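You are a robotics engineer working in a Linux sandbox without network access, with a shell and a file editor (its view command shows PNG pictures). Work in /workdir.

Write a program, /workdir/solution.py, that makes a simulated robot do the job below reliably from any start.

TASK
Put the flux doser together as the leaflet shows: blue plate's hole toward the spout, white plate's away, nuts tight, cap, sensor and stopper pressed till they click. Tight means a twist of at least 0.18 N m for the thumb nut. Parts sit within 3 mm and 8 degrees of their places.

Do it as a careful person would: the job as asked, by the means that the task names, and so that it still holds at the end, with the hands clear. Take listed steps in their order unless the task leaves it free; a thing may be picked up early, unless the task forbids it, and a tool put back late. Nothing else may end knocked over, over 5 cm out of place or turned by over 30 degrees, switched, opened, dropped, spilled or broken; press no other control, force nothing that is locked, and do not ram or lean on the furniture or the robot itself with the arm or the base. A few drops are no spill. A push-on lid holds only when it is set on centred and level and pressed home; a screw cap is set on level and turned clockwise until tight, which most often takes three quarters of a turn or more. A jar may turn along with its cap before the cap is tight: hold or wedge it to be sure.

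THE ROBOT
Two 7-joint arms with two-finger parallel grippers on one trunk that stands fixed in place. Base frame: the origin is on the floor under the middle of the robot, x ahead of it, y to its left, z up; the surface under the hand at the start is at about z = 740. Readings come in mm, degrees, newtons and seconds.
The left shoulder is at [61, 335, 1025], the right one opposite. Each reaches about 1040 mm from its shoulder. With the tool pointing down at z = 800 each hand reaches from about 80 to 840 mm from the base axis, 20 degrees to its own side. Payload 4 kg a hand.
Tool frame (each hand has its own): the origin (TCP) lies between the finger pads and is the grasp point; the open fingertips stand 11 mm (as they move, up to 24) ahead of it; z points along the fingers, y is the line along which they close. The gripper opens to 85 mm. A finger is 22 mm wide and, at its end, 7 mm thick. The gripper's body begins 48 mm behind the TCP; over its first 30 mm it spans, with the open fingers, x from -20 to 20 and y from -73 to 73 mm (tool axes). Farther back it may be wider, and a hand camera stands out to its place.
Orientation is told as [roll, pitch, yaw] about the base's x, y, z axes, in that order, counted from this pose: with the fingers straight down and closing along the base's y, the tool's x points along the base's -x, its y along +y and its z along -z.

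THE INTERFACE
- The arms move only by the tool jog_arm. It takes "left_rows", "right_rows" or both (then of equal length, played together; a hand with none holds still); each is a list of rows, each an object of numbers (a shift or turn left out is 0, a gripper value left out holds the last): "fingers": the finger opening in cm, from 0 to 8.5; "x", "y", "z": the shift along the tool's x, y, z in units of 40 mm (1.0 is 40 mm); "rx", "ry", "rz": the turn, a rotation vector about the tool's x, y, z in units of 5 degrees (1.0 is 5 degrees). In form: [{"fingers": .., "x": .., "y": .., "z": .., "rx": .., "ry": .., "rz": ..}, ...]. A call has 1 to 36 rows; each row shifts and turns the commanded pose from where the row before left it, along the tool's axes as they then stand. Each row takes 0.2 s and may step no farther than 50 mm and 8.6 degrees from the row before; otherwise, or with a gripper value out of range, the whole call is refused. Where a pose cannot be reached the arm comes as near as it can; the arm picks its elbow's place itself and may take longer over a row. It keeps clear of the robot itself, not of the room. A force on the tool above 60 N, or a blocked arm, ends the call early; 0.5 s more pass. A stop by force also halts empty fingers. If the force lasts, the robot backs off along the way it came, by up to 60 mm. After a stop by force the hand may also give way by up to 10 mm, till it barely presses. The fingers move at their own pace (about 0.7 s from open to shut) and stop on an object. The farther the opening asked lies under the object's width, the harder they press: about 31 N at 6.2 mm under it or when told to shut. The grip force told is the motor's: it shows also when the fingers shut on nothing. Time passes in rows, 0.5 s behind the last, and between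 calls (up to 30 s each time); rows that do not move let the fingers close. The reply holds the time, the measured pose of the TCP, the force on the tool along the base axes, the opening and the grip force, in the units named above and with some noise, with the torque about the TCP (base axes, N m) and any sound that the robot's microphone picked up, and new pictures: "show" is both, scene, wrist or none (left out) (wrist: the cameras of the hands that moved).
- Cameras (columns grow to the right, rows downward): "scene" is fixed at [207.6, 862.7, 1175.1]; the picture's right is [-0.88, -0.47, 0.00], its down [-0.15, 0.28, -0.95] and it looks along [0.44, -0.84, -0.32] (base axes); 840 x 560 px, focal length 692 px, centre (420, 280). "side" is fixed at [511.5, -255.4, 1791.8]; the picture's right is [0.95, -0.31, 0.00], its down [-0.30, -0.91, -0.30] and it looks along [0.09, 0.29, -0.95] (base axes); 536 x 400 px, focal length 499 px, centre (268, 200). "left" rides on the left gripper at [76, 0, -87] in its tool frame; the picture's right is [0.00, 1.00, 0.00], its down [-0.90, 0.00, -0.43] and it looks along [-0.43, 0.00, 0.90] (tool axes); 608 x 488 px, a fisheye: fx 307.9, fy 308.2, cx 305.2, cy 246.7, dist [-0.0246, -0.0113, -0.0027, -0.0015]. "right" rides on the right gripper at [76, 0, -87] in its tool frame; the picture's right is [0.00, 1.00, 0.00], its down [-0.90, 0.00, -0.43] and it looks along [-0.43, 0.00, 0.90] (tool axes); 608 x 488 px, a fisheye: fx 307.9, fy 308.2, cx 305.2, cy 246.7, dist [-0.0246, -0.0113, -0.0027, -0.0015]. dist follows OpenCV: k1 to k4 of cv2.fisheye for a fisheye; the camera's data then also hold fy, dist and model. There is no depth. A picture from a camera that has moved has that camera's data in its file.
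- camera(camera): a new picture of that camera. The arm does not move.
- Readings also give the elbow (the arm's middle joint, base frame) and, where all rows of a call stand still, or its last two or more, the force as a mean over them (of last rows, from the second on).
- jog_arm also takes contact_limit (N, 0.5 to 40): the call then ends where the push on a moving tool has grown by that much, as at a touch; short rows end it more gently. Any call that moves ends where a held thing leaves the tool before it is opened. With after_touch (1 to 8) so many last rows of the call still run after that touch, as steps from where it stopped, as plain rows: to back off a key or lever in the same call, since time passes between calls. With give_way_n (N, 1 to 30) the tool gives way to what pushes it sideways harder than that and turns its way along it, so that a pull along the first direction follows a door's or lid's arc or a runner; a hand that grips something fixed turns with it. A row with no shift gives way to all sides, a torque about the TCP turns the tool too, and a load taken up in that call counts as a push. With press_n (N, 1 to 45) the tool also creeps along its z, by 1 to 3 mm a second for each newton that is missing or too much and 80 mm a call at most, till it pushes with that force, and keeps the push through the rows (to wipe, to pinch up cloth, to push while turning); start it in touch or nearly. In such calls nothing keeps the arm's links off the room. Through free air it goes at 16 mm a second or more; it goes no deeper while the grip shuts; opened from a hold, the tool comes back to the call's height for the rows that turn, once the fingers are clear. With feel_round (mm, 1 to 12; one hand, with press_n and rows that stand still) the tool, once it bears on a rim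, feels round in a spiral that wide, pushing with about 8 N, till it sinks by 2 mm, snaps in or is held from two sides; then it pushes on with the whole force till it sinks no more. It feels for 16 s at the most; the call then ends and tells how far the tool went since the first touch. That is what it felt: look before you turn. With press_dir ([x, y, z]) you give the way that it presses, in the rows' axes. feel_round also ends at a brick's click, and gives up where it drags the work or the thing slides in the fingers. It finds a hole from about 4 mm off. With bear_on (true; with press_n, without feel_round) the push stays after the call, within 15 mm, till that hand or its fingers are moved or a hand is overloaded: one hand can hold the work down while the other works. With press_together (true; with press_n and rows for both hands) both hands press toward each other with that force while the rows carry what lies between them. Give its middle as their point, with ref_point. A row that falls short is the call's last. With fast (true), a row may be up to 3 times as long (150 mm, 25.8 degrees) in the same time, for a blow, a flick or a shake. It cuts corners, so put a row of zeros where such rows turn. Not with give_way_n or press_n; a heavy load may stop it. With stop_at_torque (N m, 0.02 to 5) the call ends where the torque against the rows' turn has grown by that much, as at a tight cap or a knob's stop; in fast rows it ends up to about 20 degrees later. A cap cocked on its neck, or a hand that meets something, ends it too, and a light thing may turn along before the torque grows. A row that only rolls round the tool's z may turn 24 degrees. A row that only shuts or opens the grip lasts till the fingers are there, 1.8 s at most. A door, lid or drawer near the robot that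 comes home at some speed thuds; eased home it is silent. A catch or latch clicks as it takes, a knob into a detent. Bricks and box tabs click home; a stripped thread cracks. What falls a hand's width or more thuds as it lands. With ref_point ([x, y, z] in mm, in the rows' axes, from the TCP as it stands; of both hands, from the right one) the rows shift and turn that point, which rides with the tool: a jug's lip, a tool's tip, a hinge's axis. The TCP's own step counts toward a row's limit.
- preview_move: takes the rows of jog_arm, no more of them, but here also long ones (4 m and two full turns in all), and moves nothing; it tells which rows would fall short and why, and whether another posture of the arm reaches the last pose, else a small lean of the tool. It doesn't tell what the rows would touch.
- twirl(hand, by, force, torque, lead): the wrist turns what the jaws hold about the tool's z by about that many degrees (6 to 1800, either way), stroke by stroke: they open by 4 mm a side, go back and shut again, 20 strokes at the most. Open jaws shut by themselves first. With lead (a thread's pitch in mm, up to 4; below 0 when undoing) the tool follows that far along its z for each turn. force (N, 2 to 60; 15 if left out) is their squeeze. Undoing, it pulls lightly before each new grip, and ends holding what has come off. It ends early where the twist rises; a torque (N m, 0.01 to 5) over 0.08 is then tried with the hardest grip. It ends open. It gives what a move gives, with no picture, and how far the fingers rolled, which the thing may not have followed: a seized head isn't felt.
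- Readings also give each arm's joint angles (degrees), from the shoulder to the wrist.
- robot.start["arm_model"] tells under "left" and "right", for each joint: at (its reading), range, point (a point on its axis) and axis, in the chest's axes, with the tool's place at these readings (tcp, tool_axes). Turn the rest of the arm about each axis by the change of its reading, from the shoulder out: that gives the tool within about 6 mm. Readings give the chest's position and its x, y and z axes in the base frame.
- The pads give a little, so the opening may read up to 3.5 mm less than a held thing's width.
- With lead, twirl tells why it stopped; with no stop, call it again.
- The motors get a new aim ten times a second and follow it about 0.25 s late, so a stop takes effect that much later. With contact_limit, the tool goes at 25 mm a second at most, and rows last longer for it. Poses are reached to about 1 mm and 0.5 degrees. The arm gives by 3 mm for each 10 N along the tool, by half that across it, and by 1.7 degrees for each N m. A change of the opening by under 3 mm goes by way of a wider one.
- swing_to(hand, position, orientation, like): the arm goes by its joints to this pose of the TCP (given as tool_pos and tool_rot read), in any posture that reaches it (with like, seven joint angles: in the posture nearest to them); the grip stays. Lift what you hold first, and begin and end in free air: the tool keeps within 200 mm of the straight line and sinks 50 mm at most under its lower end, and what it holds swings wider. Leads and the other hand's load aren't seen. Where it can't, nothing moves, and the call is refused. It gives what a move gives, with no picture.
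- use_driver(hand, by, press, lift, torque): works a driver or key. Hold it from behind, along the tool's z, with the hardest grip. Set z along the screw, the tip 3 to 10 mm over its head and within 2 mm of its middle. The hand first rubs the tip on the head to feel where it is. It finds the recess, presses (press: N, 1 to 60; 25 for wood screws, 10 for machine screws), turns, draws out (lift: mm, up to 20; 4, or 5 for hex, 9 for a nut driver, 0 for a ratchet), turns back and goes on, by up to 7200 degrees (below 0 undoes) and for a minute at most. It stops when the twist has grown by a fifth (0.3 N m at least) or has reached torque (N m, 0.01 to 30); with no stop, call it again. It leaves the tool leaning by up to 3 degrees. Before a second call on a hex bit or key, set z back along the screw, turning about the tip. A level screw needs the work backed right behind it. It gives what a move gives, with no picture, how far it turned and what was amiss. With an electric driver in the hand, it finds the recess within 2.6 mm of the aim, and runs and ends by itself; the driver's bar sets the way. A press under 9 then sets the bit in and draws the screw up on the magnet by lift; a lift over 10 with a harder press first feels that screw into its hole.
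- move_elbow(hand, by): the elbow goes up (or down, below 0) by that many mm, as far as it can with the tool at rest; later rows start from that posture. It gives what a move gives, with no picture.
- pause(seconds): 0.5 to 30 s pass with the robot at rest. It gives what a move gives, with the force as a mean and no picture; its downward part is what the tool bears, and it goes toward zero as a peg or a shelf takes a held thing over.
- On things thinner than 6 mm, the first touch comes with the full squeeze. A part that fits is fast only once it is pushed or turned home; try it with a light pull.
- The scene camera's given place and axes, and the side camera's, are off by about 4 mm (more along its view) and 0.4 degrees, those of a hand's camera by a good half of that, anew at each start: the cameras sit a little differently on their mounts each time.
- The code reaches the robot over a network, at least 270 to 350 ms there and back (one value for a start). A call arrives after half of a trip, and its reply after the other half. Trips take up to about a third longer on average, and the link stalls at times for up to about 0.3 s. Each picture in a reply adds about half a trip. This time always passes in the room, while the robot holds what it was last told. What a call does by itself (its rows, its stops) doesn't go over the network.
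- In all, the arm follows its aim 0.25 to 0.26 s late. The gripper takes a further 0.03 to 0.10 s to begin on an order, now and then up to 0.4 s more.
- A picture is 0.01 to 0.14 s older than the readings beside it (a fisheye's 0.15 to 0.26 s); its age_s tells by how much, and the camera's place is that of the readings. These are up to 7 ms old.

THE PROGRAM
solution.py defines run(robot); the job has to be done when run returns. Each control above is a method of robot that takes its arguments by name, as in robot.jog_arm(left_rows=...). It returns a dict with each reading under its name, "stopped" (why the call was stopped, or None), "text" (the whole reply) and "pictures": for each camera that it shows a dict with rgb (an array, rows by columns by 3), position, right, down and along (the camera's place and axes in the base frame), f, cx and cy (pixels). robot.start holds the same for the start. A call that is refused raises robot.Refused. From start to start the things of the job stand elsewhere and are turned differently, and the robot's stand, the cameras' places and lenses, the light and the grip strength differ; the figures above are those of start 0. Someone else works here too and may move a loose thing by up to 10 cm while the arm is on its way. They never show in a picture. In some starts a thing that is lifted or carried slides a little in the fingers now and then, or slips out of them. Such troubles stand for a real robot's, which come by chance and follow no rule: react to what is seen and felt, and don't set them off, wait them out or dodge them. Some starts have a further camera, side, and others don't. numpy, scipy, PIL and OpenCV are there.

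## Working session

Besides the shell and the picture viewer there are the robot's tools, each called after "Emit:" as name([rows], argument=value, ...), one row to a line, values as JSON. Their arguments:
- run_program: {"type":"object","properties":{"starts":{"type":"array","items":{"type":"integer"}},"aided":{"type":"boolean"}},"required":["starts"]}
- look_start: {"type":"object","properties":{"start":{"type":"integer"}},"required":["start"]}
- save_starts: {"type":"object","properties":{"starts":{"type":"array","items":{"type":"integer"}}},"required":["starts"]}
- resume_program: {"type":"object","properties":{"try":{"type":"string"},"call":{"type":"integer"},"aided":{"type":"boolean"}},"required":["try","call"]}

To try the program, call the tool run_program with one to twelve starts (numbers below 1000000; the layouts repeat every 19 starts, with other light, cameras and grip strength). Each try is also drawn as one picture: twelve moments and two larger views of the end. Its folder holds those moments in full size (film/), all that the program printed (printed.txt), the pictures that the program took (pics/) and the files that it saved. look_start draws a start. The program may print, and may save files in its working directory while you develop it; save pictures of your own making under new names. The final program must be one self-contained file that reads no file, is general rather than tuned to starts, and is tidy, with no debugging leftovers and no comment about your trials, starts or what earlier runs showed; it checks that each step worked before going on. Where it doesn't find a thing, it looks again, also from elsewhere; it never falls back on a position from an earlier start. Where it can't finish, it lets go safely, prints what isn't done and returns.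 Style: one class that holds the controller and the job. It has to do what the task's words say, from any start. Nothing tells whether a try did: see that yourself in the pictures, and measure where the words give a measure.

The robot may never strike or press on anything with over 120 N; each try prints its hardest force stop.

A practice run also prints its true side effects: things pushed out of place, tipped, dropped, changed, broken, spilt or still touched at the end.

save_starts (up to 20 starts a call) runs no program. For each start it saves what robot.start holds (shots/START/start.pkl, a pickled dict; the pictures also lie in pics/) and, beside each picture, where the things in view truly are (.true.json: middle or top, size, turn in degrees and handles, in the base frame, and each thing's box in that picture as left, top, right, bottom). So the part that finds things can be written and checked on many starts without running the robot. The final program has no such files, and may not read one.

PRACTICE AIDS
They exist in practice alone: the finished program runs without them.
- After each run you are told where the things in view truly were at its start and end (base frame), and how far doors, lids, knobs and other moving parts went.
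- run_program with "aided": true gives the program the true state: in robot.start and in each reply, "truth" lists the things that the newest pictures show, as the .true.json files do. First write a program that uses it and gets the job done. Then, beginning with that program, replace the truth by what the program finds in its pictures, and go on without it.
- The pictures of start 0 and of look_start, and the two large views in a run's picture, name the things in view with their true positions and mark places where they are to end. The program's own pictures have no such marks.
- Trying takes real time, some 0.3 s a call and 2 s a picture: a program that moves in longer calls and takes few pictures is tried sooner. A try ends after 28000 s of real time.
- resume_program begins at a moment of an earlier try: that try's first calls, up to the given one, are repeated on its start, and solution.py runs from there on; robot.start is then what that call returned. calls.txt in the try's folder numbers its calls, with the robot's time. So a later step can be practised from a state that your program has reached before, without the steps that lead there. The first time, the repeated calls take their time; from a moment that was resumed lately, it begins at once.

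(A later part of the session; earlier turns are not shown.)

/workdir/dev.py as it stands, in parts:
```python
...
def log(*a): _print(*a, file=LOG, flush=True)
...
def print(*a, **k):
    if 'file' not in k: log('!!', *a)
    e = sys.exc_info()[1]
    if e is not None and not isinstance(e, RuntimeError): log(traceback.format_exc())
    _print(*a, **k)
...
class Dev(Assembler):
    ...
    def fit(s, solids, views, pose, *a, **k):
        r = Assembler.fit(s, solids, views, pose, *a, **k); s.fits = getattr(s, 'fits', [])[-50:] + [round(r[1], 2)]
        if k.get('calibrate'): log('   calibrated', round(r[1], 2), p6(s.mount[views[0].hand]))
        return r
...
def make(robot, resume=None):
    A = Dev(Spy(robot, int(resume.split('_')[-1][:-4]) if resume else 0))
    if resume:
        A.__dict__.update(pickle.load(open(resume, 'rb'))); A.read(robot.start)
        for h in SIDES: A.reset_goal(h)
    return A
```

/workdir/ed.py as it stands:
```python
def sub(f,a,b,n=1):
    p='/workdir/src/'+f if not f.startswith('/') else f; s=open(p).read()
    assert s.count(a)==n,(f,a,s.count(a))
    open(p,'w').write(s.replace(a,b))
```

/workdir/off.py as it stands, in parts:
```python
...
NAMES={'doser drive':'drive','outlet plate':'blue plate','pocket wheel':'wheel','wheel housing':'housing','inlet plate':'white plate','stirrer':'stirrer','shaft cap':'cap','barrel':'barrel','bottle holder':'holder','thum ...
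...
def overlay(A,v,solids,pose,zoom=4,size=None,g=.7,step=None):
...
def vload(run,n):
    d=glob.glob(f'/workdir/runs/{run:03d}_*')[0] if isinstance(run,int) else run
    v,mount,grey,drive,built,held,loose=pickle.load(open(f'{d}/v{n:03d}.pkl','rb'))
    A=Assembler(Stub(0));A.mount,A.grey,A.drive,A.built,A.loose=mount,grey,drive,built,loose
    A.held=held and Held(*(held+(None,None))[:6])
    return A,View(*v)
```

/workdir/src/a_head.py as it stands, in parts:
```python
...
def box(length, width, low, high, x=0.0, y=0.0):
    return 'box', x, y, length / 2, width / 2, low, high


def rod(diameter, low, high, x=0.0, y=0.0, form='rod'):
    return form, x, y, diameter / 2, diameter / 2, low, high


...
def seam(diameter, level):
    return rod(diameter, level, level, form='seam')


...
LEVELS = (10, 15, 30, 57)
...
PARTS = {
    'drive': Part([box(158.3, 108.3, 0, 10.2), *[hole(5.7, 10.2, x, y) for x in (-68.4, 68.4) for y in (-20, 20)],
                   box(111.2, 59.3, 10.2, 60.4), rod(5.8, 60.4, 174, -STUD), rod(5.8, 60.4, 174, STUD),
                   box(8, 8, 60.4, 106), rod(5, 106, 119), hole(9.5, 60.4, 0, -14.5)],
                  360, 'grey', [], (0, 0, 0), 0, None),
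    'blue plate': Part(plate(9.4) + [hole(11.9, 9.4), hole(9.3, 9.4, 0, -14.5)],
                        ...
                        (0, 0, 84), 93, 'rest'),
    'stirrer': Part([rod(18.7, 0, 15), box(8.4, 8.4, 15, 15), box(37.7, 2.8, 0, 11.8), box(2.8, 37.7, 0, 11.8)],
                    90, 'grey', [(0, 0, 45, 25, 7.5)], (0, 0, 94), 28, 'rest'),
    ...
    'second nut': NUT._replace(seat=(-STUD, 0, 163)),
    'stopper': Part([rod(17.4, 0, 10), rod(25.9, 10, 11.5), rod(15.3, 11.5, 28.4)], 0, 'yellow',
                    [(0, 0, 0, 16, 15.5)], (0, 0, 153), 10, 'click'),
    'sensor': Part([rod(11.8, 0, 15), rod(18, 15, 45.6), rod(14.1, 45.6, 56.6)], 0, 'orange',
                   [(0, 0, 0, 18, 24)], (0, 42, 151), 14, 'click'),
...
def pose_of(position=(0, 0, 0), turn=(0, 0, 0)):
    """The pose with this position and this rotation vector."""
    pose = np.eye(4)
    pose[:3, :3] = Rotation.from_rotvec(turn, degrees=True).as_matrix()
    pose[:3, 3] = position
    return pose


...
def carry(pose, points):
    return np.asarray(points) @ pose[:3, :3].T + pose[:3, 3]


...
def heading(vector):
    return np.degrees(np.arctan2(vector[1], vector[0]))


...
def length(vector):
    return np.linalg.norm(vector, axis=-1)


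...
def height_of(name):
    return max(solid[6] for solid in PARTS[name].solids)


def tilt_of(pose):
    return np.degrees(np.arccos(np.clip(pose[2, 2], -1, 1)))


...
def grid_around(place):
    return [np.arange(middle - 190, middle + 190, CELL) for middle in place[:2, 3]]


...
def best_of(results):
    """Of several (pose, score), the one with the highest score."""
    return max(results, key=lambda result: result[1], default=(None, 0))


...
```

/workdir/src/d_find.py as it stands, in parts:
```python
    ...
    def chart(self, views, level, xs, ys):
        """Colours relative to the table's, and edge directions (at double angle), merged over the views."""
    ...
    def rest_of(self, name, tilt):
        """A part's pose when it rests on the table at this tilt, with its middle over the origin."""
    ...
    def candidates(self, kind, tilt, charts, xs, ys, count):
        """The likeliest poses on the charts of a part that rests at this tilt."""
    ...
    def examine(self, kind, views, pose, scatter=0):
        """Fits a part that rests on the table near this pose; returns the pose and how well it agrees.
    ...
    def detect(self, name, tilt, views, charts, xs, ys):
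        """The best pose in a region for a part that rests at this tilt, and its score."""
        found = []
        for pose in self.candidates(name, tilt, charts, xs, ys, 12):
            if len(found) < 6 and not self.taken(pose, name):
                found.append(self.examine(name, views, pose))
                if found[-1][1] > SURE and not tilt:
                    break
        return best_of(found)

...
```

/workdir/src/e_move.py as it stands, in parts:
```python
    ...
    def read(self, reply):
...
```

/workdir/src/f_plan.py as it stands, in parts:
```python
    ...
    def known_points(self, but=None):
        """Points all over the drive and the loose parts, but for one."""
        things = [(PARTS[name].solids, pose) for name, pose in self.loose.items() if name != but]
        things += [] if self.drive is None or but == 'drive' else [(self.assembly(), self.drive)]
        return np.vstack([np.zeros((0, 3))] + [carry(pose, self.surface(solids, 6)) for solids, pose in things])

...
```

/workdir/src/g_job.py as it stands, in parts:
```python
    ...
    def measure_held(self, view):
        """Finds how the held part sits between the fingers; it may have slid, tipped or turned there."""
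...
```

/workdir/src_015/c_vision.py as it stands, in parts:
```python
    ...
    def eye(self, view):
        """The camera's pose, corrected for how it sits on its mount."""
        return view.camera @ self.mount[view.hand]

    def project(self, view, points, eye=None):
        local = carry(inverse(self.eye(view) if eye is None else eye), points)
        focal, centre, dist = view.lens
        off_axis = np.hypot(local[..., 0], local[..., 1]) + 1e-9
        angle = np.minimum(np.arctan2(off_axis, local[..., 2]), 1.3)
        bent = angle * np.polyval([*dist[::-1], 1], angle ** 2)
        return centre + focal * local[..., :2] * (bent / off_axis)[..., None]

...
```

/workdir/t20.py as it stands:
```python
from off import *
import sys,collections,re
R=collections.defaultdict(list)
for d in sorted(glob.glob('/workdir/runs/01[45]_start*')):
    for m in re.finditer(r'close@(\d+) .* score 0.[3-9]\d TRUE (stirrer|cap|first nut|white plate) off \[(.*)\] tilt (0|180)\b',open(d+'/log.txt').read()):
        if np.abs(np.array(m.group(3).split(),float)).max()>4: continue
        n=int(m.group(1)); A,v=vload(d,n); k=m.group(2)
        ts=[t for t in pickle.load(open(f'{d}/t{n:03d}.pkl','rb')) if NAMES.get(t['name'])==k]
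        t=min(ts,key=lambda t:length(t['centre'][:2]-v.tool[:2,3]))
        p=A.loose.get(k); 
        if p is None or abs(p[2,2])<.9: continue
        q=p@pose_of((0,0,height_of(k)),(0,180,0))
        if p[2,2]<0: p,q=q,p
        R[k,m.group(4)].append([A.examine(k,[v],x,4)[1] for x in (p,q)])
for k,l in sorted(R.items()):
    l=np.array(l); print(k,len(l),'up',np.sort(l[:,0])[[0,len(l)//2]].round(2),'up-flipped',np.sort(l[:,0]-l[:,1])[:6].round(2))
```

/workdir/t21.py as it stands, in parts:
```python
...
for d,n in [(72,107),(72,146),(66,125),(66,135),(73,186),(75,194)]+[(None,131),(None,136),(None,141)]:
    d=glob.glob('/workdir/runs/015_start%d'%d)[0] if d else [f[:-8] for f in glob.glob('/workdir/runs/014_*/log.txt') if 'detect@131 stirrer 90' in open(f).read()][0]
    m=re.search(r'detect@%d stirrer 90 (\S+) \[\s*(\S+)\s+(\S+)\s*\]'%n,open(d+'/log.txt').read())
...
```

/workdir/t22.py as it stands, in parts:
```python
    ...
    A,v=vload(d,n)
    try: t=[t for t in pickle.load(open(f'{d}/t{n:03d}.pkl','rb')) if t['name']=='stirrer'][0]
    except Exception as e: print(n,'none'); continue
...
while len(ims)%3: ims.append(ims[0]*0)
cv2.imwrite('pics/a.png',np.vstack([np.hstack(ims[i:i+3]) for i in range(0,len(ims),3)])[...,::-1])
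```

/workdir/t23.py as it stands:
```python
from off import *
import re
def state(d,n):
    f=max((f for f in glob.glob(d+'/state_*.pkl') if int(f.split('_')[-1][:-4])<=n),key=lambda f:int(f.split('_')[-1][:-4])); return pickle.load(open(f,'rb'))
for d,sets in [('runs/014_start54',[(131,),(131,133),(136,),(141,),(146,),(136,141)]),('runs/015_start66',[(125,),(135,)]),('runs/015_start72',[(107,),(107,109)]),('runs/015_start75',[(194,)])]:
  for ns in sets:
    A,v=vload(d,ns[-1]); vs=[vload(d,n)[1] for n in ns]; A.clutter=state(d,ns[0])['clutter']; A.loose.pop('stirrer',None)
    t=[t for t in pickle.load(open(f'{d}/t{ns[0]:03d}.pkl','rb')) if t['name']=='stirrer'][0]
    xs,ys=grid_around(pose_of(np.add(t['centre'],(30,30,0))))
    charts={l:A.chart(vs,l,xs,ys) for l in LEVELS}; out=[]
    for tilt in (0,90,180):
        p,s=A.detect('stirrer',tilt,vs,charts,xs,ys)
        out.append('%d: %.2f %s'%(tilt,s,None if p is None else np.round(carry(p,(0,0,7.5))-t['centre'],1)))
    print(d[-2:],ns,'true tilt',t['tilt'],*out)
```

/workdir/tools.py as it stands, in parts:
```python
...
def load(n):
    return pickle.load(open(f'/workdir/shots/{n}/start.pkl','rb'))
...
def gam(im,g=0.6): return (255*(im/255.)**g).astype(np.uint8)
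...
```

```bash
cd /workdir; export OMP_NUM_THREADS=1 OPENBLAS_NUM_THREADS=1; grep -h "close@.*TRUE stirrer" runs/015_*/log.txt | cut -c1-120; cat > t24.py <<'EOF'
from off import *
import re
ims=[]
def one(d,n,label):
    A,v=vload(d,n)
    t=[t for t in pickle.load(open(f'{d}/t{n:03d}.pkl','rb')) if t['name']=='stirrer'][0]
    c=A.project(v,np.array([t['centre']]))[0]; z=4*length(A.eye(v)[:3,3]-t['centre'])/200; S=330
    M=np.array([[z,0,S/2-z*c[0]],[0,z,S/2-z*c[1]]]); im=gam(cv2.warpAffine(v.image,M,(S,S),flags=cv2.INTER_CUBIC),.7).copy()
    cv2.putText(im,'%s %d tilt %s'%(d[-2:],n,t.get('tilt')),(5,20),0,.6,(255,255,0),2); ims.append(im)
for s in (66,72,65,67):
    d='runs/015_start%d'%s
    for m in list(re.finditer(r'(close|held)@(\d+) .*TRUE stirrer',open(d+'/log.txt').read()))[:6 if s==66 else 2]: one(d,int(m.group(2)),'')
ims=ims[:12]
while len(ims)%4: ims.append(ims[0]*0)
cv2.imwrite('pics/a.png',np.vstack([np.hstack(ims[i:i+4]) for i in range(0,len(ims),4)])[...,::-1])
EOF
python3 t24.py
```

```text
   close@88 [0.02 0.21] -0.2 score 0.82 TRUE stirrer off [-0.6 -0.3  0. ] tilt 0
   close@115 [-0.63  0.72] -0.5 score 0.78 TRUE stirrer off [-0.4  0.8  0. ] tilt 0
   close@127 [-0.68  0.4 ] -0.5 score 0.69 TRUE stirrer off [-0.7  0.3  0. ] tilt 180
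   close@138 [-0.91 -0.64] -0.3 score 0.63 TRUE stirrer off [-0.3  1.7  0. ] tilt 180
   close@110 [-0.16  0.45] 0.1 score 0.84 TRUE stirrer off [ 0.5 -0.5  0. ] tilt 0
   close@119 [ 0.6  -0.33] -0.0 score 0.77 TRUE stirrer off [0.4 0.3 0. ] tilt 0
   close@93 [0.64 0.98] 0.2 score 0.82 TRUE stirrer off [-0.2  0.2  0. ] tilt 0
   close@101 [-0.46 -0.19] -0.3 score 0.78 TRUE stirrer off [-0.9  0.7 -0. ] tilt 0
   close@87 [0.12 0.02] 0.0 score 0.78 TRUE stirrer off [0.5 0.5 0. ] tilt 0
   close@103 [-0.25 -0.19] -0.4 score 0.79 TRUE stirrer off [0.5 0.2 0. ] tilt 0
   close@84 [-0.2   0.07] -0.1 score 0.81 TRUE stirrer off [1.  0.1 0. ] tilt 0
   close@93 [1.1  0.11] -0.4 score 0.80 TRUE stirrer off [ 0.9 -0.1  0. ] tilt 0
   close@180 [ 0.21 -0.34] -0.5 score 0.91 TRUE stirrer off [-0.2 -0.   0. ] tilt 0
   close@102 [-0.25 -0.76] 0.1 score 0.81 TRUE stirrer off [0.  0.9 0. ] tilt 0
   close@188 [-0.74  0.84] -0.1 score 0.80 TRUE stirrer off [0.5 0.1 0. ] tilt 0
   close@119 [0.48 0.19] -0.5 score 0.77 TRUE stirrer off [-0.9 -1.1  0. ] tilt 0
```

View /workdir/pics/a.png

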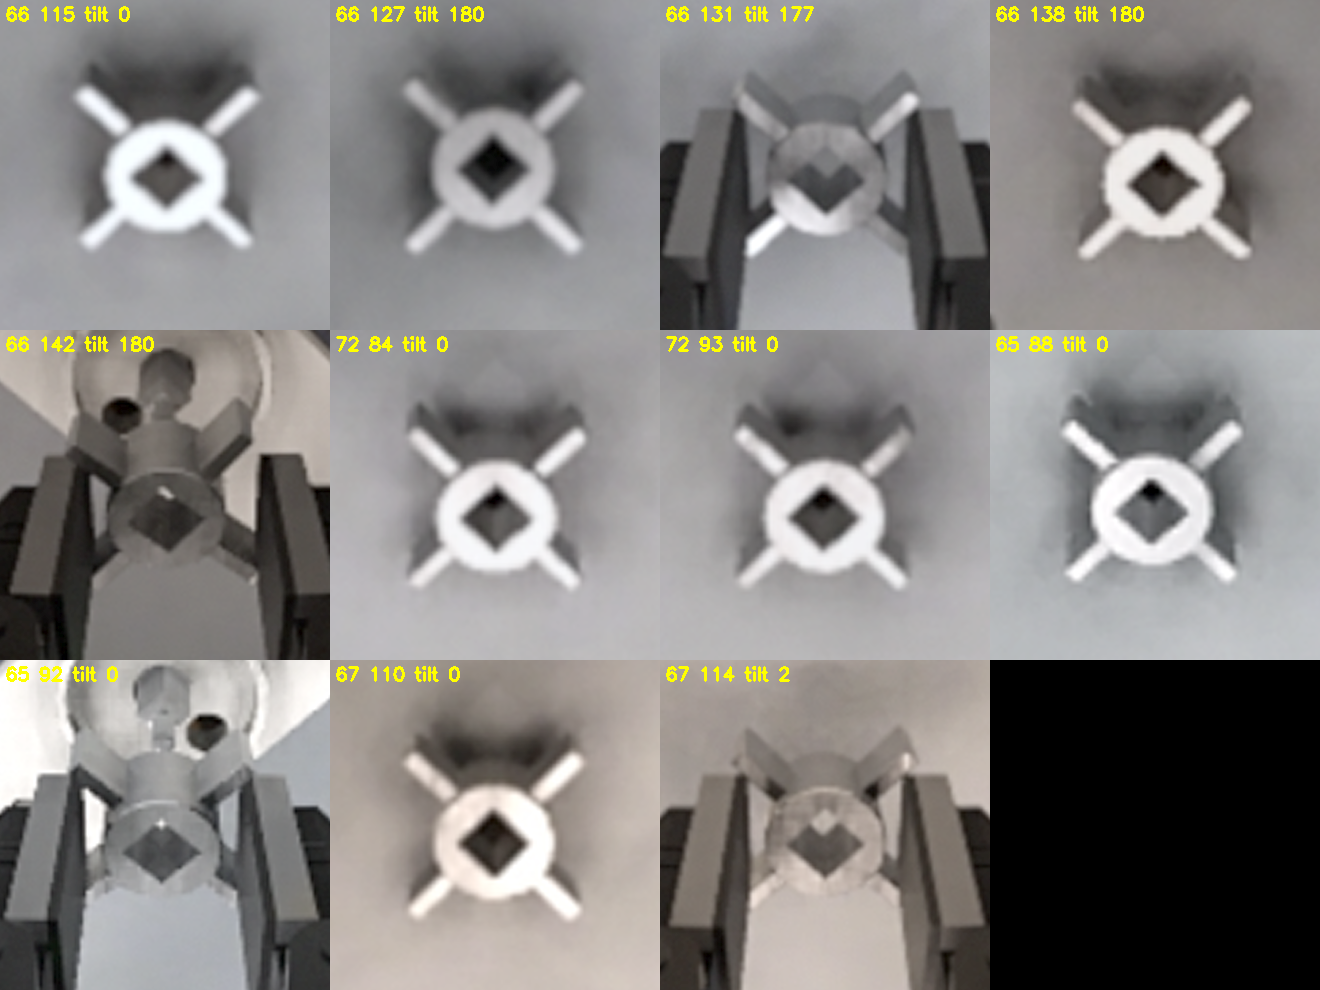

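```bash
cd /workdir; export OMP_NUM_THREADS=1 OPENBLAS_NUM_THREADS=1; cat > t25.py <<'EOF'
from off import *
import re
tops=np.arange(10,16.1,.5)
print(tops)
for s in (66,72,65,67,74,68):
    d='runs/015_start%d'%s
    for m in re.finditer(r'(close|held)@(\d+) .*TRUE stirrer off .* tilt (\d+)',open(d+'/log.txt').read()):
        n=int(m.group(2)); A,v=vload(d,n)
        p=v.tool@A.held.pose if m.group(1)=='held' else A.loose.get('stirrer')
        if p is None: continue
        r=[]
        for top in tops:
            S=[rod(18.7, 0, 15.5), box(8.4, 8.4, 15.5, 15.5), box(37.7, 2.8, 2, top), box(2.8, 37.7, 2, top)]
            r.append(A.fit(S,[v],p,(2,2,1,0,0,3),(4,2.5,1.5,1.5))[1])
        print(s,n,m.group(1),'tilt',m.group(3),'best',tops[np.argmax(r)],np.round(r,2))
EOF
python3 t25.py
```

```text
[10.  10.5 11.  11.5 12.  12.5 13.  13.5 14.  14.5 15.  15.5 16. ]
66 115 close tilt 0 best 12.5 [0.58 0.59 0.65 0.71 0.75 0.76 0.74 0.71 0.65 0.58 0.56 0.53 0.43]
66 127 close tilt 180 best 15.5 [0.59 0.59 0.59 0.61 0.66 0.69 0.71 0.74 0.75 0.76 0.76 0.77 0.65]
66 131 held tilt 0 best 15.0 [0.43 0.43 0.44 0.44 0.45 0.48 0.51 0.56 0.6  0.62 0.62 0.61 0.5 ]
66 138 close tilt 180 best 14.0 [0.5  0.51 0.52 0.56 0.62 0.67 0.71 0.74 0.75 0.74 0.71 0.67 0.51]
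66 142 held tilt 0 best 14.0 [0.4  0.43 0.46 0.48 0.48 0.46 0.53 0.59 0.68 0.66 0.61 0.55 0.33]
72 84 close tilt 0 best 12.5 [0.63 0.65 0.71 0.76 0.79 0.79 0.78 0.74 0.69 0.62 0.56 0.52 0.44]
72 93 close tilt 0 best 12.0 [0.63 0.64 0.7  0.74 0.76 0.76 0.74 0.71 0.65 0.6  0.6  0.59 0.47]
65 88 close tilt 0 best 12.5 [0.63 0.65 0.69 0.77 0.8  0.81 0.79 0.75 0.69 0.64 0.61 0.56 0.47]
65 92 held tilt 0 best 13.0 [0.5  0.52 0.53 0.56 0.61 0.63 0.64 0.6  0.53 0.49 0.46 0.45 0.45]
67 110 close tilt 0 best 12.5 [0.62 0.67 0.72 0.77 0.8  0.81 0.81 0.79 0.76 0.71 0.65 0.59 0.48]
67 114 held tilt 0 best 13.0 [0.51 0.52 0.55 0.59 0.61 0.62 0.63 0.61 0.58 0.55 0.5  0.49 0.45]
67 119 close tilt 0 best 12.5 [0.59 0.62 0.68 0.73 0.76 0.76 0.74 0.7  0.65 0.58 0.54 0.5  0.4 ]
67 123 held tilt 0 best 13.0 [0.48 0.49 0.49 0.49 0.53 0.58 0.59 0.57 0.55 0.5  0.47 0.44 0.38]
74 102 close tilt 0 best 12.5 [0.61 0.64 0.7  0.74 0.76 0.76 0.74 0.71 0.67 0.62 0.57 0.57 0.48]
74 106 held tilt 0 best 13.0 [0.58 0.59 0.57 0.62 0.62 0.65 0.68 0.64 0.61 0.56 0.55 0.54 0.49]
68 93 close tilt 0 best 12.5 [0.62 0.64 0.68 0.72 0.78 0.81 0.8  0.78 0.74 0.68 0.6  0.58 0.49]
68 97 held tilt 0 best 12.5 [0.52 0.53 0.52 0.55 0.62 0.67 0.66 0.57 0.52 0.49 0.49 0.47 0.41]
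```

```bash
cd /workdir; export OMP_NUM_THREADS=1 OPENBLAS_NUM_THREADS=1; cat > /tmp/e3.py <<'EOF'
import sys; sys.path.insert(0,'/workdir')
from ed import sub
sub('a_head.py',"[rod(18.7, 0, 15), box(8.4, 8.4, 15, 15), box(37.7, 2.8, 0, 11.8), box(2.8, 37.7, 0, 11.8)]","[rod(18.7, 0.3, 15.5), box(8.4, 8.4, 15.5, 15.5), box(8.4, 8.4, 0.3, 0.3),\n                     box(37.7, 2.8, 1.2, 12.6), box(2.8, 37.7, 1.2, 12.6)]")
sub('d_find.py',"xs, ys, 12):","xs, ys, 60):")
EOF
python3 /tmp/e3.py; python3 t23.py; python3 t20.py;  cat > t26.py <<'EOF'
from off import *
d='runs/014_start54'
ims=[]
for n in (131,133,136,141,146):
    A,v=vload(d,n); print(n,list(A.loose))
    t=[t for t in pickle.load(open(f'{d}/t{n:03d}.pkl','rb')) if t['name']=='stirrer'][0]
    r=[A.examine('stirrer',[v],pose_of((*t['centre'][:2],0),(0,0,y))@A.rest_of('stirrer',90),4) for y in range(0,90,15)]
    p,s=best_of(r); print(n,[round(x[1],2) for x in r],heading(p[:,2]))
    ims.append(overlay(A,v,PARTS['stirrer'].solids,p,zoom=4,size=260))
cv2.imwrite('pics/a.png',np.hstack(ims)[...,::-1])
EOF
python3 t26.py
```

```text
54 (131,) true tilt 90 0: 0.25 [ 84.8 188.   -6.5] 90: 0.39 [194.6  63.8   0.3] 180: 0.27 [129.9 194.3  -6. ]
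54 (131, 133) true tilt 90 0: 0.25 [ 84.8 188.   -6.5] 90: 0.24 [ 65.7 165.6   0.3] 180: 0.25 [ 85.4 188.2  -6. ]
54 (136,) true tilt 90 0: 0.22 [-8.8 40.1 -6.5] 90: 0.46 [165.  163.3   0.3] 180: 0.24 [109.3 176.2  -6. ]
54 (141,) true tilt 90 0: 0.31 [ 85.8 197.1  -6.5] 90: 0.48 [158.1 148.3   0.3] 180: 0.29 [ 88.5 197.1  -6. ]
54 (146,) true tilt 90 0: 0.29 [ 88.8 190.5  -6.5] 90: 0.47 [203.6 191.2   0.3] 180: 0.30 [ 87.7 197.9  -6. ]
54 (136, 141) true tilt 90 0: 0.28 [ 87.9 197.2  -6.5] 90: 0.49 [159.9 102.7   0.3] 180: 0.30 [ 88.2 196.8  -6. ]
66 (125,) true tilt 180 0: 0.73 [ 1.2 -0.8 -0.5] 90: 0.56 [109.6 -59.7   6.3] 180: 0.73 [ 1.1 -0.8  0. ]
66 (135,) true tilt 180 0: 0.79 [ 1.1 -1.2 -0.5] 90: 0.34 [  0.6 212.3   6.3] 180: 0.80 [ 1.  -1.2 -0. ]
72 (107,) true tilt 180 0: 0.64 [-1.  -0.9 -0.5] 90: 0.43 [ 2.2 10.5  6.3] 180: 0.63 [-1.3 -0.7  0. ]
72 (107, 109) true tilt 180 0: 0.64 [-0.7 -0.6 -0.5] 90: 0.33 [23.5 -5.1  6.3] 180: 0.58 [-1.  -0.4  0. ]
75 (194,) true tilt 28 0: 0.59 [ 2.6 -1.3 -5.5] 90: 0.38 [  1.2 169.7   1.3] 180: 0.59 [ 1.9 -1.  -5. ]
('cap', '0') 25 up [0.7  0.76] up-flipped [0.03 0.03 0.05 0.05 0.05 0.05]
('cap', '180') 2 up [0.6  0.61] up-flipped [-0.21 -0.16]
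('first nut', '0') 16 up [0.65 0.72] up-flipped [0.23 0.24 0.25 0.28 0.29 0.3 ]
('first nut', '180') 1 up [0.46 0.46] up-flipped [-0.21]
('stirrer', '0') 23 up [0.76 0.79] up-flipped [0.   0.02 0.14 0.15 0.18 0.18]
('stirrer', '180') 3 up [0.66 0.66] up-flipped [-0.13 -0.1  -0.05]
('white plate', '0') 21 up [0.73 0.8 ] up-flipped [0.1  0.11 0.13 0.15 0.15 0.18]
131 ['blue plate', 'wheel', 'white plate', 'cap', 'holder', 'first nut', 'second nut', 'stopper', 'barrel', 'housing']
131 [0.39, 0.46, 0.39, 0.49, 0.53, 0.53] 61.829037939061664
133 ['blue plate', 'wheel', 'white plate', 'cap', 'holder', 'first nut', 'second nut', 'stopper', 'barrel', 'housing', 'stirrer']
133 [0.64, 0.44, 0.4, 0.64, 0.65, 0.65] -114.62951340789795
136 ['blue plate', 'wheel', 'white plate', 'cap', 'holder', 'first nut', 'second nut', 'stopper', 'barrel', 'housing']
136 [0.39, 0.39, 0.38, 0.57, 0.58, 0.55] -115.40488355407453
141 ['blue plate', 'wheel', 'white plate', 'cap', 'holder', 'first nut', 'second nut', 'stopper', 'barrel', 'housing']
141 [0.38, 0.41, 0.38, 0.37, 0.49, 0.48] 63.8694993550421
146 ['blue plate', 'wheel', 'white plate', 'cap', 'holder', 'first nut', 'second nut', 'stopper', 'barrel', 'housing']
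146 [0.43, 0.38, 0.42, 0.46, 0.6, 0.6] -113.6531163349555
```

View /workdir/pics/a.png

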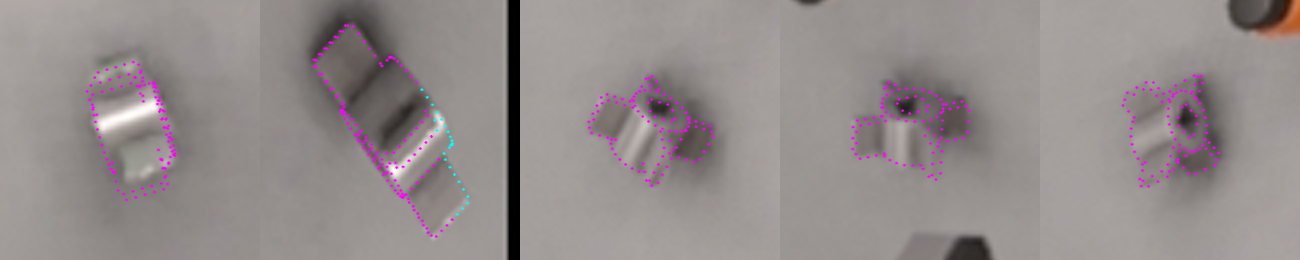

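```bash
cd /workdir; export OMP_NUM_THREADS=1 OPENBLAS_NUM_THREADS=1; cat > t27.py <<'EOF'
from off import *
def state(d,n):
    f=max((f for f in glob.glob(d+'/state_*.pkl') if int(f.split('_')[-1][:-4])<=n),key=lambda f:int(f.split('_')[-1][:-4])); return pickle.load(open(f,'rb'))
d='runs/014_start54'
for ns in [(131,),(131,133),(136,),(141,),(146,),(136,141)]:
    A,v=vload(d,ns[-1]); vs=[vload(d,n)[1] for n in ns]; A.clutter=state(d,ns[0])['clutter']; A.loose.pop('stirrer',None)
    t=[t for t in pickle.load(open(f'{d}/t{ns[0]:03d}.pkl','rb')) if t['name']=='stirrer'][0]
    xs,ys=grid_around(pose_of(np.add(t['centre'],(30,30,0))))
    charts={l:A.chart(vs,l,xs,ys) for l in LEVELS}
    C=A.candidates('stirrer',90,charts,xs,ys,200)
    K=A.known_points('stirrer')
    rows=[]
    for i,p in enumerate(C):
        m=carry(p,(0,0,7.7))[:2]
        rows.append((i,int(length(m-t['centre'][:2])),int(length(K[:,:2]-m).min()),int(length(A.clutter[:,:2]-m).min()),int(heading(p[:,2]))))
    print(ns,len(C),'true',[r for r in rows if r[1]<14],'free',[r for r in rows if min(r[2:4])>18][:7])
EOF
python3 t27.py
```

```text
(131,) 160 true [(42, 11, 153, 159, -30), (59, 9, 160, 147, -15)] free [(8, 42, 169, 156, 156), (9, 89, 133, 217, -171), (10, 88, 114, 229, -140), (15, 250, 60, 19, 94), (22, 164, 318, 24, 94), (25, 158, 313, 20, 94), (26, 52, 137, 190, 156)]
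(131, 133) 178 true [(44, 11, 153, 159, -30), (59, 11, 162, 145, -15)] free [(1, 211, 20, 136, 94), (2, 198, 20, 149, 94), (5, 177, 45, 172, -171), (10, 42, 169, 156, 156), (11, 89, 133, 217, -171), (13, 88, 114, 229, -140), (16, 250, 60, 19, 94)]
(136,) 154 true [(35, 7, 154, 157, -46), (37, 9, 148, 158, 47)] free [(6, 81, 76, 232, 94), (7, 44, 114, 197, -77), (9, 219, 83, 23, 94), (10, 206, 97, 22, 94), (13, 246, 58, 22, 94), (15, 166, 318, 20, 94), (19, 77, 84, 230, 109)]
(141,) 146 true [(29, 7, 154, 156, 141)] free [(9, 53, 103, 203, -62), (13, 164, 151, 24, 94), (14, 138, 211, 19, 94), (15, 44, 112, 197, -62), (16, 157, 164, 25, 94), (17, 77, 83, 230, 109), (18, 148, 182, 25, 94)]
(146,) 105 true [(15, 5, 153, 157, -30), (28, 8, 160, 146, 141)] free [(13, 54, 102, 203, -46), (15, 5, 153, 157, -30), (17, 71, 90, 224, 125), (18, 81, 76, 227, -156), (19, 26, 131, 174, 62), (21, 131, 223, 23, -93), (22, 139, 192, 29, -93)]
(136, 141) 164 true [(35, 7, 154, 156, 141)] free [(9, 81, 76, 232, 94), (10, 149, 180, 24, 94), (11, 164, 151, 24, 94), (12, 166, 318, 20, 94), (14, 157, 164, 25, 94), (19, 246, 58, 22, 94), (21, 216, 86, 22, 94)]
```

```bash
cd /workdir; export OMP_NUM_THREADS=1 OPENBLAS_NUM_THREADS=1; cat > t28.py <<'EOF'
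from off import *
import re
ims=[]
for d in sorted(glob.glob('runs/01[45]_start*')):
    for m in re.finditer(r'held@(\d+) (.*TRUE sensor off .*)',open(d+'/log.txt').read()):
        n=int(m.group(1)); A,v=vload(d,n); print(d[-2:],n,re.sub(' +',' ',m.group(2)))
        p=v.tool@A.held.pose
        if tilt_of(p)<5 and len(ims)<6:
            im=overlay(A,v,PARTS['sensor'].solids,p,zoom=None,size=440); cv2.putText(im,'%s %d'%(d[-2:],n),(5,20),0,.6,(255,255,0),2); ims.append(im)
while len(ims)%3: ims.append(ims[0]*0)
cv2.imwrite('pics/a.png',np.vstack([np.hstack(ims[i:i+3]) for i in range(0,len(ims),3)])[...,::-1])
EOF
python3 t28.py
```

```text
53 70 moved [-3.51 -0.35 2.99] [-0.03 -2.54 0. ] shares 0.37 0.61 TRUE sensor off [-0.1 -2.4 5.1] tilt 0 own tilt 2.4
54 76 moved [ 0.37 -0.03 0.12] [ 0. -0. 0.] shares 0.49 0.66 TRUE sensor off [-0.6 -0.4 -0.1] tilt 0 own tilt 0.4
55 86 moved [ 0.6 -0.43 0.01] [ 0. -0. 0.] shares 0.43 0.52 TRUE sensor off [ 0.2 -0.6 -1.2] tilt 1 own tilt 0.2
56 70 moved [-0.94 0. 5.03] [0.01 1.63 0. ] shares 0.28 0.49 TRUE sensor off [-0.6 -1.4 0.8] tilt 3 own tilt 1.6
57 70 moved [-0.23 0.14 -0.01] [-0. 0. 0.] shares 0.46 0.56 TRUE sensor off [ 0.2 0.3 -0.9] tilt 0 own tilt 0.3
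60 218 moved [-0.45 -0.26 0. ] [ 0. 0. -0.] shares 0.42 0.51 TRUE sensor off [-0.3 -0.5 0.5] tilt 1 own tilt 0.3
61 74 moved [-0.48 -0.24 -0.17] [ 0. -0. -0.] shares 0.39 0.44 TRUE sensor off [1.1 1.4 0.3] tilt 90 own tilt 89.9
61 85 moved [ 0.95 -0.36 0.04] [ 0. 0. -0.] shares 0.48 0.5 TRUE sensor off [-0.1 0.5 -0.8] tilt 1 own tilt 0.1
62 208 moved [-1.57 -0.08 3.91] [0. 2.85 0. ] shares 0.52 0.71 TRUE sensor off [2.2 3.9 4.3] tilt 0 own tilt 2.6
63 70 moved [-1.53 0.68 1.13] [-0.11 4.42 -0. ] shares 0.34 0.6 TRUE sensor off [0.9 4.1 1.2] tilt 1 own tilt 4.4
64 204 moved [-0.18 -0.26 0.03] [-0. -0. 0.] shares 0.48 0.63 TRUE sensor off [0.7 0.9 0.4] tilt 0 own tilt 0.1
65 233 moved [-1.23 -0.34 4.66] [-0.01 2.95 0. ] shares 0.39 0.69 TRUE sensor off [ 3.8 -0.6 5.4] tilt 0 own tilt 2.8
67 244 moved [0.48 0.18 0.03] [ 0. 0. -0.] shares 0.56 0.64 TRUE sensor off [ 0.2 -0. 0.6] tilt 0 own tilt 0.2
68 230 moved [0.33 0.09 0.03] [-0. 0. -0.] shares 0.45 0.56 TRUE sensor off [-0.6 -0.4 0.3] tilt 0 own tilt 0.1
73 135 moved [-0.11 0.09 -0.02] [-0. -0. 0.] shares 0.38 0.52 TRUE sensor off [-0.3 0.1 -1.3] tilt 1 own tilt 0.2
74 228 moved [-2.71 0.73 4.01] [-0.01 3.08 0. ] shares 0.37 0.6 TRUE sensor off [3.2 1.9 4.1] tilt 0 own tilt 3.0
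75 210 moved [-0.06 0.18 0.03] [ 0. -0. -0.] shares 0.38 0.52 TRUE sensor off [ 0.1 0.3 -2.9] tilt 0 own tilt 0.2
```

View /workdir/pics/a.png

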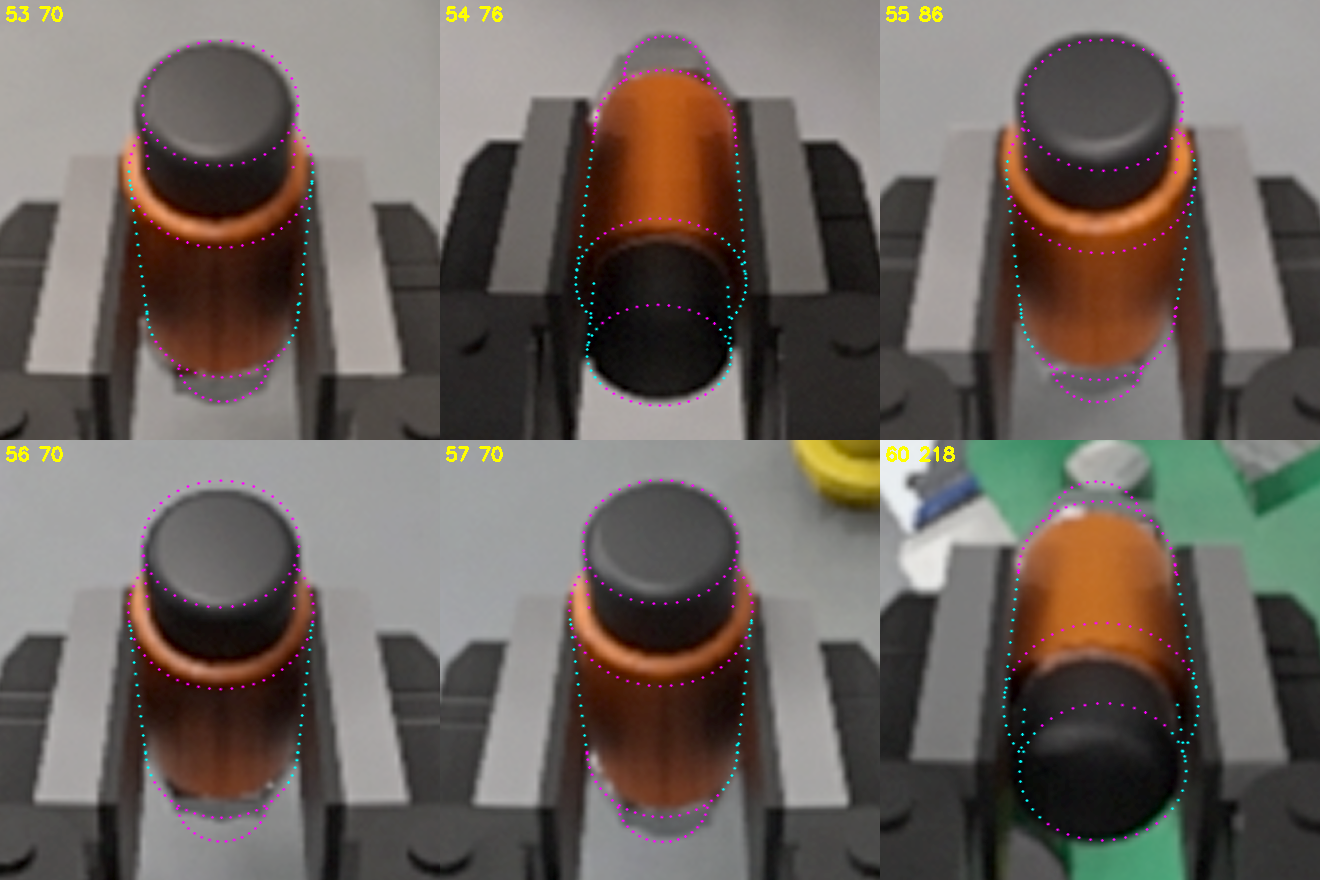

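```bash
cd /workdir; export OMP_NUM_THREADS=1 OPENBLAS_NUM_THREADS=1; cat > t29.py <<'EOF'
from off import *
import re,sys
def cases(k):
    H,C=[],[]
    for d in sorted(glob.glob('runs/01[45]_start*')):
        txt=open(d+'/log.txt').read()
        for m in re.finditer(r'held@(\d+) moved \[(.*?)\].*TRUE %s off \[(.*?)\] tilt ([01])\b'%k,txt):
            A,v=vload(d,int(m.group(1))); p=v.tool@A.held.pose
            dz=float(m.group(2).split()[2])+float(m.group(3).split()[2])
            if tilt_of(p)<3 and abs(dz)<1.5: H.append((A,v,p))
        for m in re.finditer(r'close@(\d+) .*score 0.[4-9].*TRUE %s off \[(.*?)\] tilt 0\b'%k,txt):
            A,v=vload(d,int(m.group(1))); p=A.loose.get(k)
            if p is not None and tilt_of(p)<1 and length(np.array(m.group(2).split(),float))<3: C.append((A,v,p))
    return H,C
def tune(k,make,x,steps=(.6,.3)):
    H,C=cases(k); print(k,len(H),len(C)); x=np.array(x,float)
    def sc(x):
        S=make(*x)
        return np.mean([A.fit(S,[v],p,(2,.5,.3,0,0,0),(4,2.5,1.5),v.tool)[1] for A,v,p in H]),np.mean([A.fit(S,[v],p,(4,4,0,0,0,0),(4,2.5,1.5))[1] for A,v,p in C[:12]])
    best=sc(x); print(x,best)
    for st in steps:
        for i in range(len(x)):
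            for s in (st,-st):
                ok=False
                while True:
                    y=x.copy(); y[i]+=s; r=sc(y)
                    if 2*r[0]+r[1]>2*best[0]+best[1]+.002: x,best,ok=y,r,True
                    else: break
                if ok: break
        print(x.round(1),best,flush=True)
if sys.argv[1]=='sensor': tune('sensor',lambda a,b,c,d,e,f,g,h,i:[rod(a,h,b),rod(c,b,d),rod(e,d,f),seam(i,g)],[11.8,16,18,46.5,14.1,56.6,47.5,0.6,14.1])
if sys.argv[1]=='stopper': tune('stopper',lambda a,b,c,d,e,f,g:[rod(a,g,b),rod(c,b,d),rod(e,d,f)],[17.4,10,25.9,11.5,15.3,28.4,0])
EOF
python3 t29.py sensor > o1.txt & python3 t29.py stopper > o2.txt; wait; cat o1.txt o2.txt
```

```text
sensor 9 16
[11.8 16.  18.  46.5 14.1 56.6 47.5  0.6 14.1] (np.float64(0.48683245707801803), np.float64(0.5950891012832753))
[12.4 16.6 18.  47.7 14.1 56.6 48.1  1.2 14.7] (np.float64(0.5859707789096394), np.float64(0.58868326445908))
[12.4 16.9 17.7 47.7 14.1 56.6 48.4  1.2 14.7] (np.float64(0.5888024906493708), np.float64(0.6150135512456005))
stopper 8 15
[17.4 10.  25.9 11.5 15.3 28.4  0. ] (np.float64(0.47816321626082964), np.float64(0.7460457679966557))
[16.8  9.4 25.9 12.7 15.3 28.4  0. ] (np.float64(0.54653408198521), np.float64(0.6976801883808202))
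[17.7  8.8 25.6 13.3 15.6 28.1  0. ] (np.float64(0.6427910167840993), np.float64(0.6300764262754319))
```

```bash
cd /workdir; export OMP_NUM_THREADS=1 OPENBLAS_NUM_THREADS=1; grep -h "held@.*TRUE stopper" runs/01[45]_*/log.txt | sed 's/  */ /g' | cut -c1-140; cat > t30.py <<'EOF'
import sys; sys.argv=['','none']
exec(open('t29.py').read())
H,C=cases('stopper')
ims=[]
S=PARTS['stopper'].solids
for A,v,p in H[:4]+C[:2]:
    p=A.fit(S,[v],p,(2,2,.3,0,0,0),(4,2.5,1.5))[0]
    ims.append(overlay(A,v,S,p,zoom=None,size=440))
cv2.imwrite('pics/a.png',np.vstack([np.hstack(ims[i:i+3]) for i in range(0,len(ims),3)])[...,::-1])
EOF
python3 t30.py
```

```text
 held@103 moved [ 0.89 0.07 -0.83] [ 0. -9.24 -0. ] shares 0.12 0.44 TRUE stopper off [-6.4 -0.2 0.2] tilt 97 own tilt 76.4
 held@108 moved [3.04 0.24 0.06] [-0.01 6.53 0. ] shares 0.27 0.6 TRUE stopper off [-0.2 -1.2 0.9] tilt 68 own tilt 73.7
 held@119 moved [0.03 0.22 0.01] [0. 0. 0.] shares 0.42 0.51 TRUE stopper off [ 0.1 -0.2 -1.1] tilt 0 own tilt 0.2
 held@128 moved [ 0.38 0.12 -0.01] [-0. -0. -0.] shares 0.2 0.27 TRUE stopper off [ 0.8 -1. -4.2] tilt 41 own tilt 0.5
 held@207 moved [ 0.59 -0.03 0.01] [ 0. 0. -0.] shares 0.43 0.57 TRUE stopper off [-0. -0.3 0.5] tilt 0 own tilt 0.2
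 held@197 moved [-3.64 0.35 3.56] [ 0.02 -1.45 0. ] shares 0.47 0.66 TRUE stopper off [ 3.3 -0.9 4.3] tilt 1 own tilt 1.5
 held@195 moved [0.32 0.35 0. ] [-0. -0. 0.] shares 0.36 0.4 TRUE stopper off [0.1 0.1 0.8] tilt 1 own tilt 0.1
 held@223 moved [ 0.62 0.16 -0.05] [-0. -0. 0.] shares 0.52 0.55 TRUE stopper off [-0. -0.5 0.6] tilt 1 own tilt 0.1
 held@235 moved [ 0.64 -0.16 -0.06] [-0. -0. -0.] shares 0.46 0.52 TRUE stopper off [-0.1 -0.5 0.4] tilt 0 own tilt 0.1
 held@221 moved [ 1.04 -0.11 -0.41] [ 0.04 -1.47 -0. ] shares 0.4 0.61 TRUE stopper off [-1.5 -0.7 -1.2] tilt 0 own tilt 1.4
 held@60 moved [ 0.53 0.85 -0.09] [0. 0. 0.] shares 0.62 0.65 TRUE stopper off [ 1.3 0.3 -0. ] tilt 1 own tilt 0.2
 held@219 moved [0.14 0.27 0.01] [-0. -0. 0.] shares 0.42 0.47 TRUE stopper off [-0.1 -0.2 0. ] tilt 0 own tilt 0.0
 held@166 moved [-1.45 0.12 0.03] [-0. -0. 0.] shares 0.39 0.52 TRUE stopper off [ 1. -0.3 1.6] tilt 109 own tilt 108.2
 held@181 moved [-0.48 -0.33 -0.13] [-0. -0. 0.] shares 0.6 0.66 TRUE stopper off [-0.4 -0.1 -0.1] tilt 1 own tilt 0.1
```

View /workdir/pics/a.png

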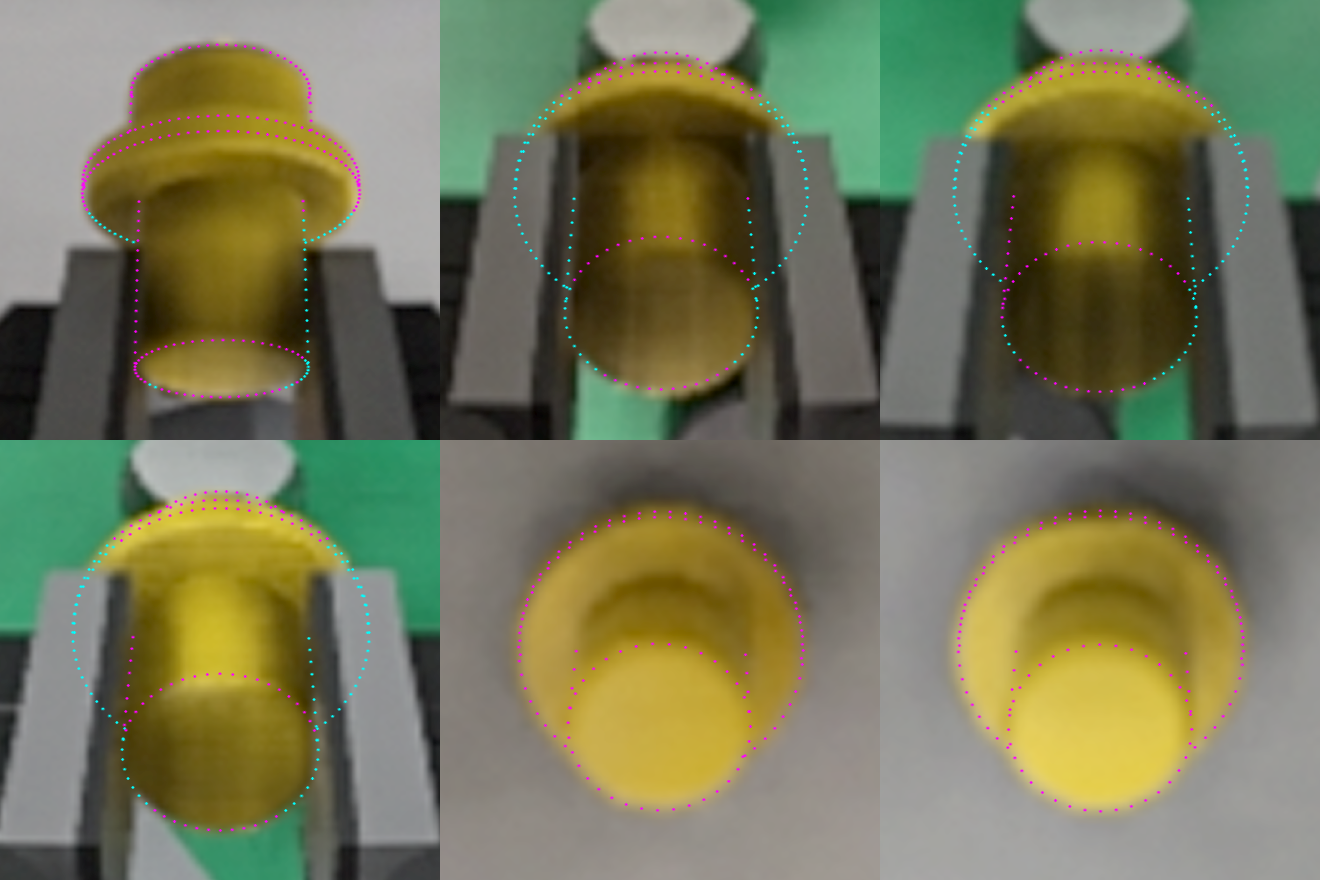

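```bash
cd /workdir; export OMP_NUM_THREADS=1 OPENBLAS_NUM_THREADS=1; cat > /tmp/e4.py <<'EOF'
import sys; sys.path.insert(0,'/workdir')
from ed import sub
sub('a_head.py',"[rod(17.4, 0, 10), rod(25.9, 10, 11.5), rod(15.3, 11.5, 28.4)]","[rod(17.6, 0, 10), rod(25.7, 10, 13), rod(15.5, 13, 28.5), seam(16, 14)]")
sub('a_head.py',"[rod(11.8, 0, 15), rod(18, 15, 45.6), rod(14.1, 45.6, 56.6)]","[rod(12.2, 1, 16.8), rod(17.8, 16.8, 47.6), rod(14.1, 47.6, 56.6), seam(14.6, 48.3)]")
EOF
python3 /tmp/e4.py; cat > t31.py <<'EOF'
from off import *
import re,sys,collections
R=collections.defaultdict(list)
for d in sorted(glob.glob('runs/01[4-9]_start*')):
    txt=open(d+'/log.txt').read()
    for m in re.finditer(r'held@(\d+) .*TRUE (%s) off \[(.*?)\] tilt (\d+)'%sys.argv[1],txt):
        n=int(m.group(1)); A,v=vload(d,n); k=A.held.name; p=v.tool@A.held.pose
        if tilt_of(p)>15 or int(m.group(4))>20: continue
        mid=lambda p:carry(p,(0,15.5*(k=='holder'),height_of(k)/2+.5))
        t=min([t for t in pickle.load(open(f'{d}/t{n:03d}.pkl','rb')) if NAMES.get(t['name'])==k.replace('second','first')],key=lambda t:length(t['centre']-mid(p)))
        f=A.fit; L=[]
        def fit(*a,**kw): r=f(*a,**kw); L.append(r[1]); return r
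        A.fit=fit; A.measure_held(v); q=v.tool@A.held.pose
        e0,e1=[(t['centre']-mid(x))@v.tool[:3,:3] for x in (p,q)]
        R[k.replace('second','first')].append((length(e1[:2]),abs(e1[2]),L[0]))
        if length(e1)>2.2 or length(e0)>2.6: print(d[-2:],n,k,'before',e0.round(1),'after',e1.round(1),'tilt',m.group(4),'own %.1f'%tilt_of(q),'shares %.2f %.2f'%(L[0],max(L)))
for k,l in R.items(): l=np.array(l); print(k,len(l),'side',np.percentile(l[:,0],(50,90)).round(1),'z',np.percentile(l[:,1],(50,90)).round(1),'share',np.percentile(l[:,2],(10,50)).round(2))
EOF
python3 t31.py 'sensor|stopper|stirrer|cap|first nut|second nut' > o1.txt & python3 t31.py 'blue plate|wheel|housing|white plate|barrel|holder' > o2.txt; wait; cat o1.txt o2.txt
```

```text
55 146 first nut before [ 0.1 -0.3 -2.8] after [ 0.2 -0.   0.2] tilt 2 own 2.1 shares 0.43 0.72
56 70 sensor before [-1.2 -0.2  2.6] after [-1.  -0.3  2.6] tilt 3 own 0.1 shares 0.41 0.55
75 210 sensor before [-2.8  0.2  1. ] after [-2.4  0.1  0.9] tilt 0 own 0.2 shares 0.59 0.69
sensor 16 side [0.9 1.1] z [0.6 0.9] share [0.46 0.59]
stopper 10 side [0.7 0.9] z [0.4 0.8] share [0.4  0.48]
first nut 20 side [0.6 1.2] z [0.3 0.6] share [0.63 0.69]
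cap 19 side [0.6 1.2] z [0.3 1.2] share [0.51 0.61]
stirrer 15 side [0.7 1.2] z [0.3 0.8] share [0.63 0.69]
59 86 white plate before [ 0.1 -0.1  4.3] after [-0.1  0.5 -0. ] tilt 0 own 0.2 shares 0.34 0.78
59 191 holder before [ 0.7 -0.1  6.8] after [ 0.5 -0.5 -0.5] tilt 11 own 11.5 shares 0.15 0.67
housing 24 side [0.7 1.2] z [0.3 0.6] share [0.6  0.65]
blue plate 16 side [0.6 1.2] z [0.2 0.3] share [0.77 0.8 ]
wheel 16 side [0.7 1.2] z [0.5 0.8] share [0.63 0.66]
white plate 19 side [0.6 0.9] z [0.3 0.5] share [0.74 0.78]
barrel 16 side [0.8 1.2] z [0.2 0.4] share [0.58 0.65]
holder 16 side [0.8 1.1] z [0.4 0.6] share [0.6  0.66]
```

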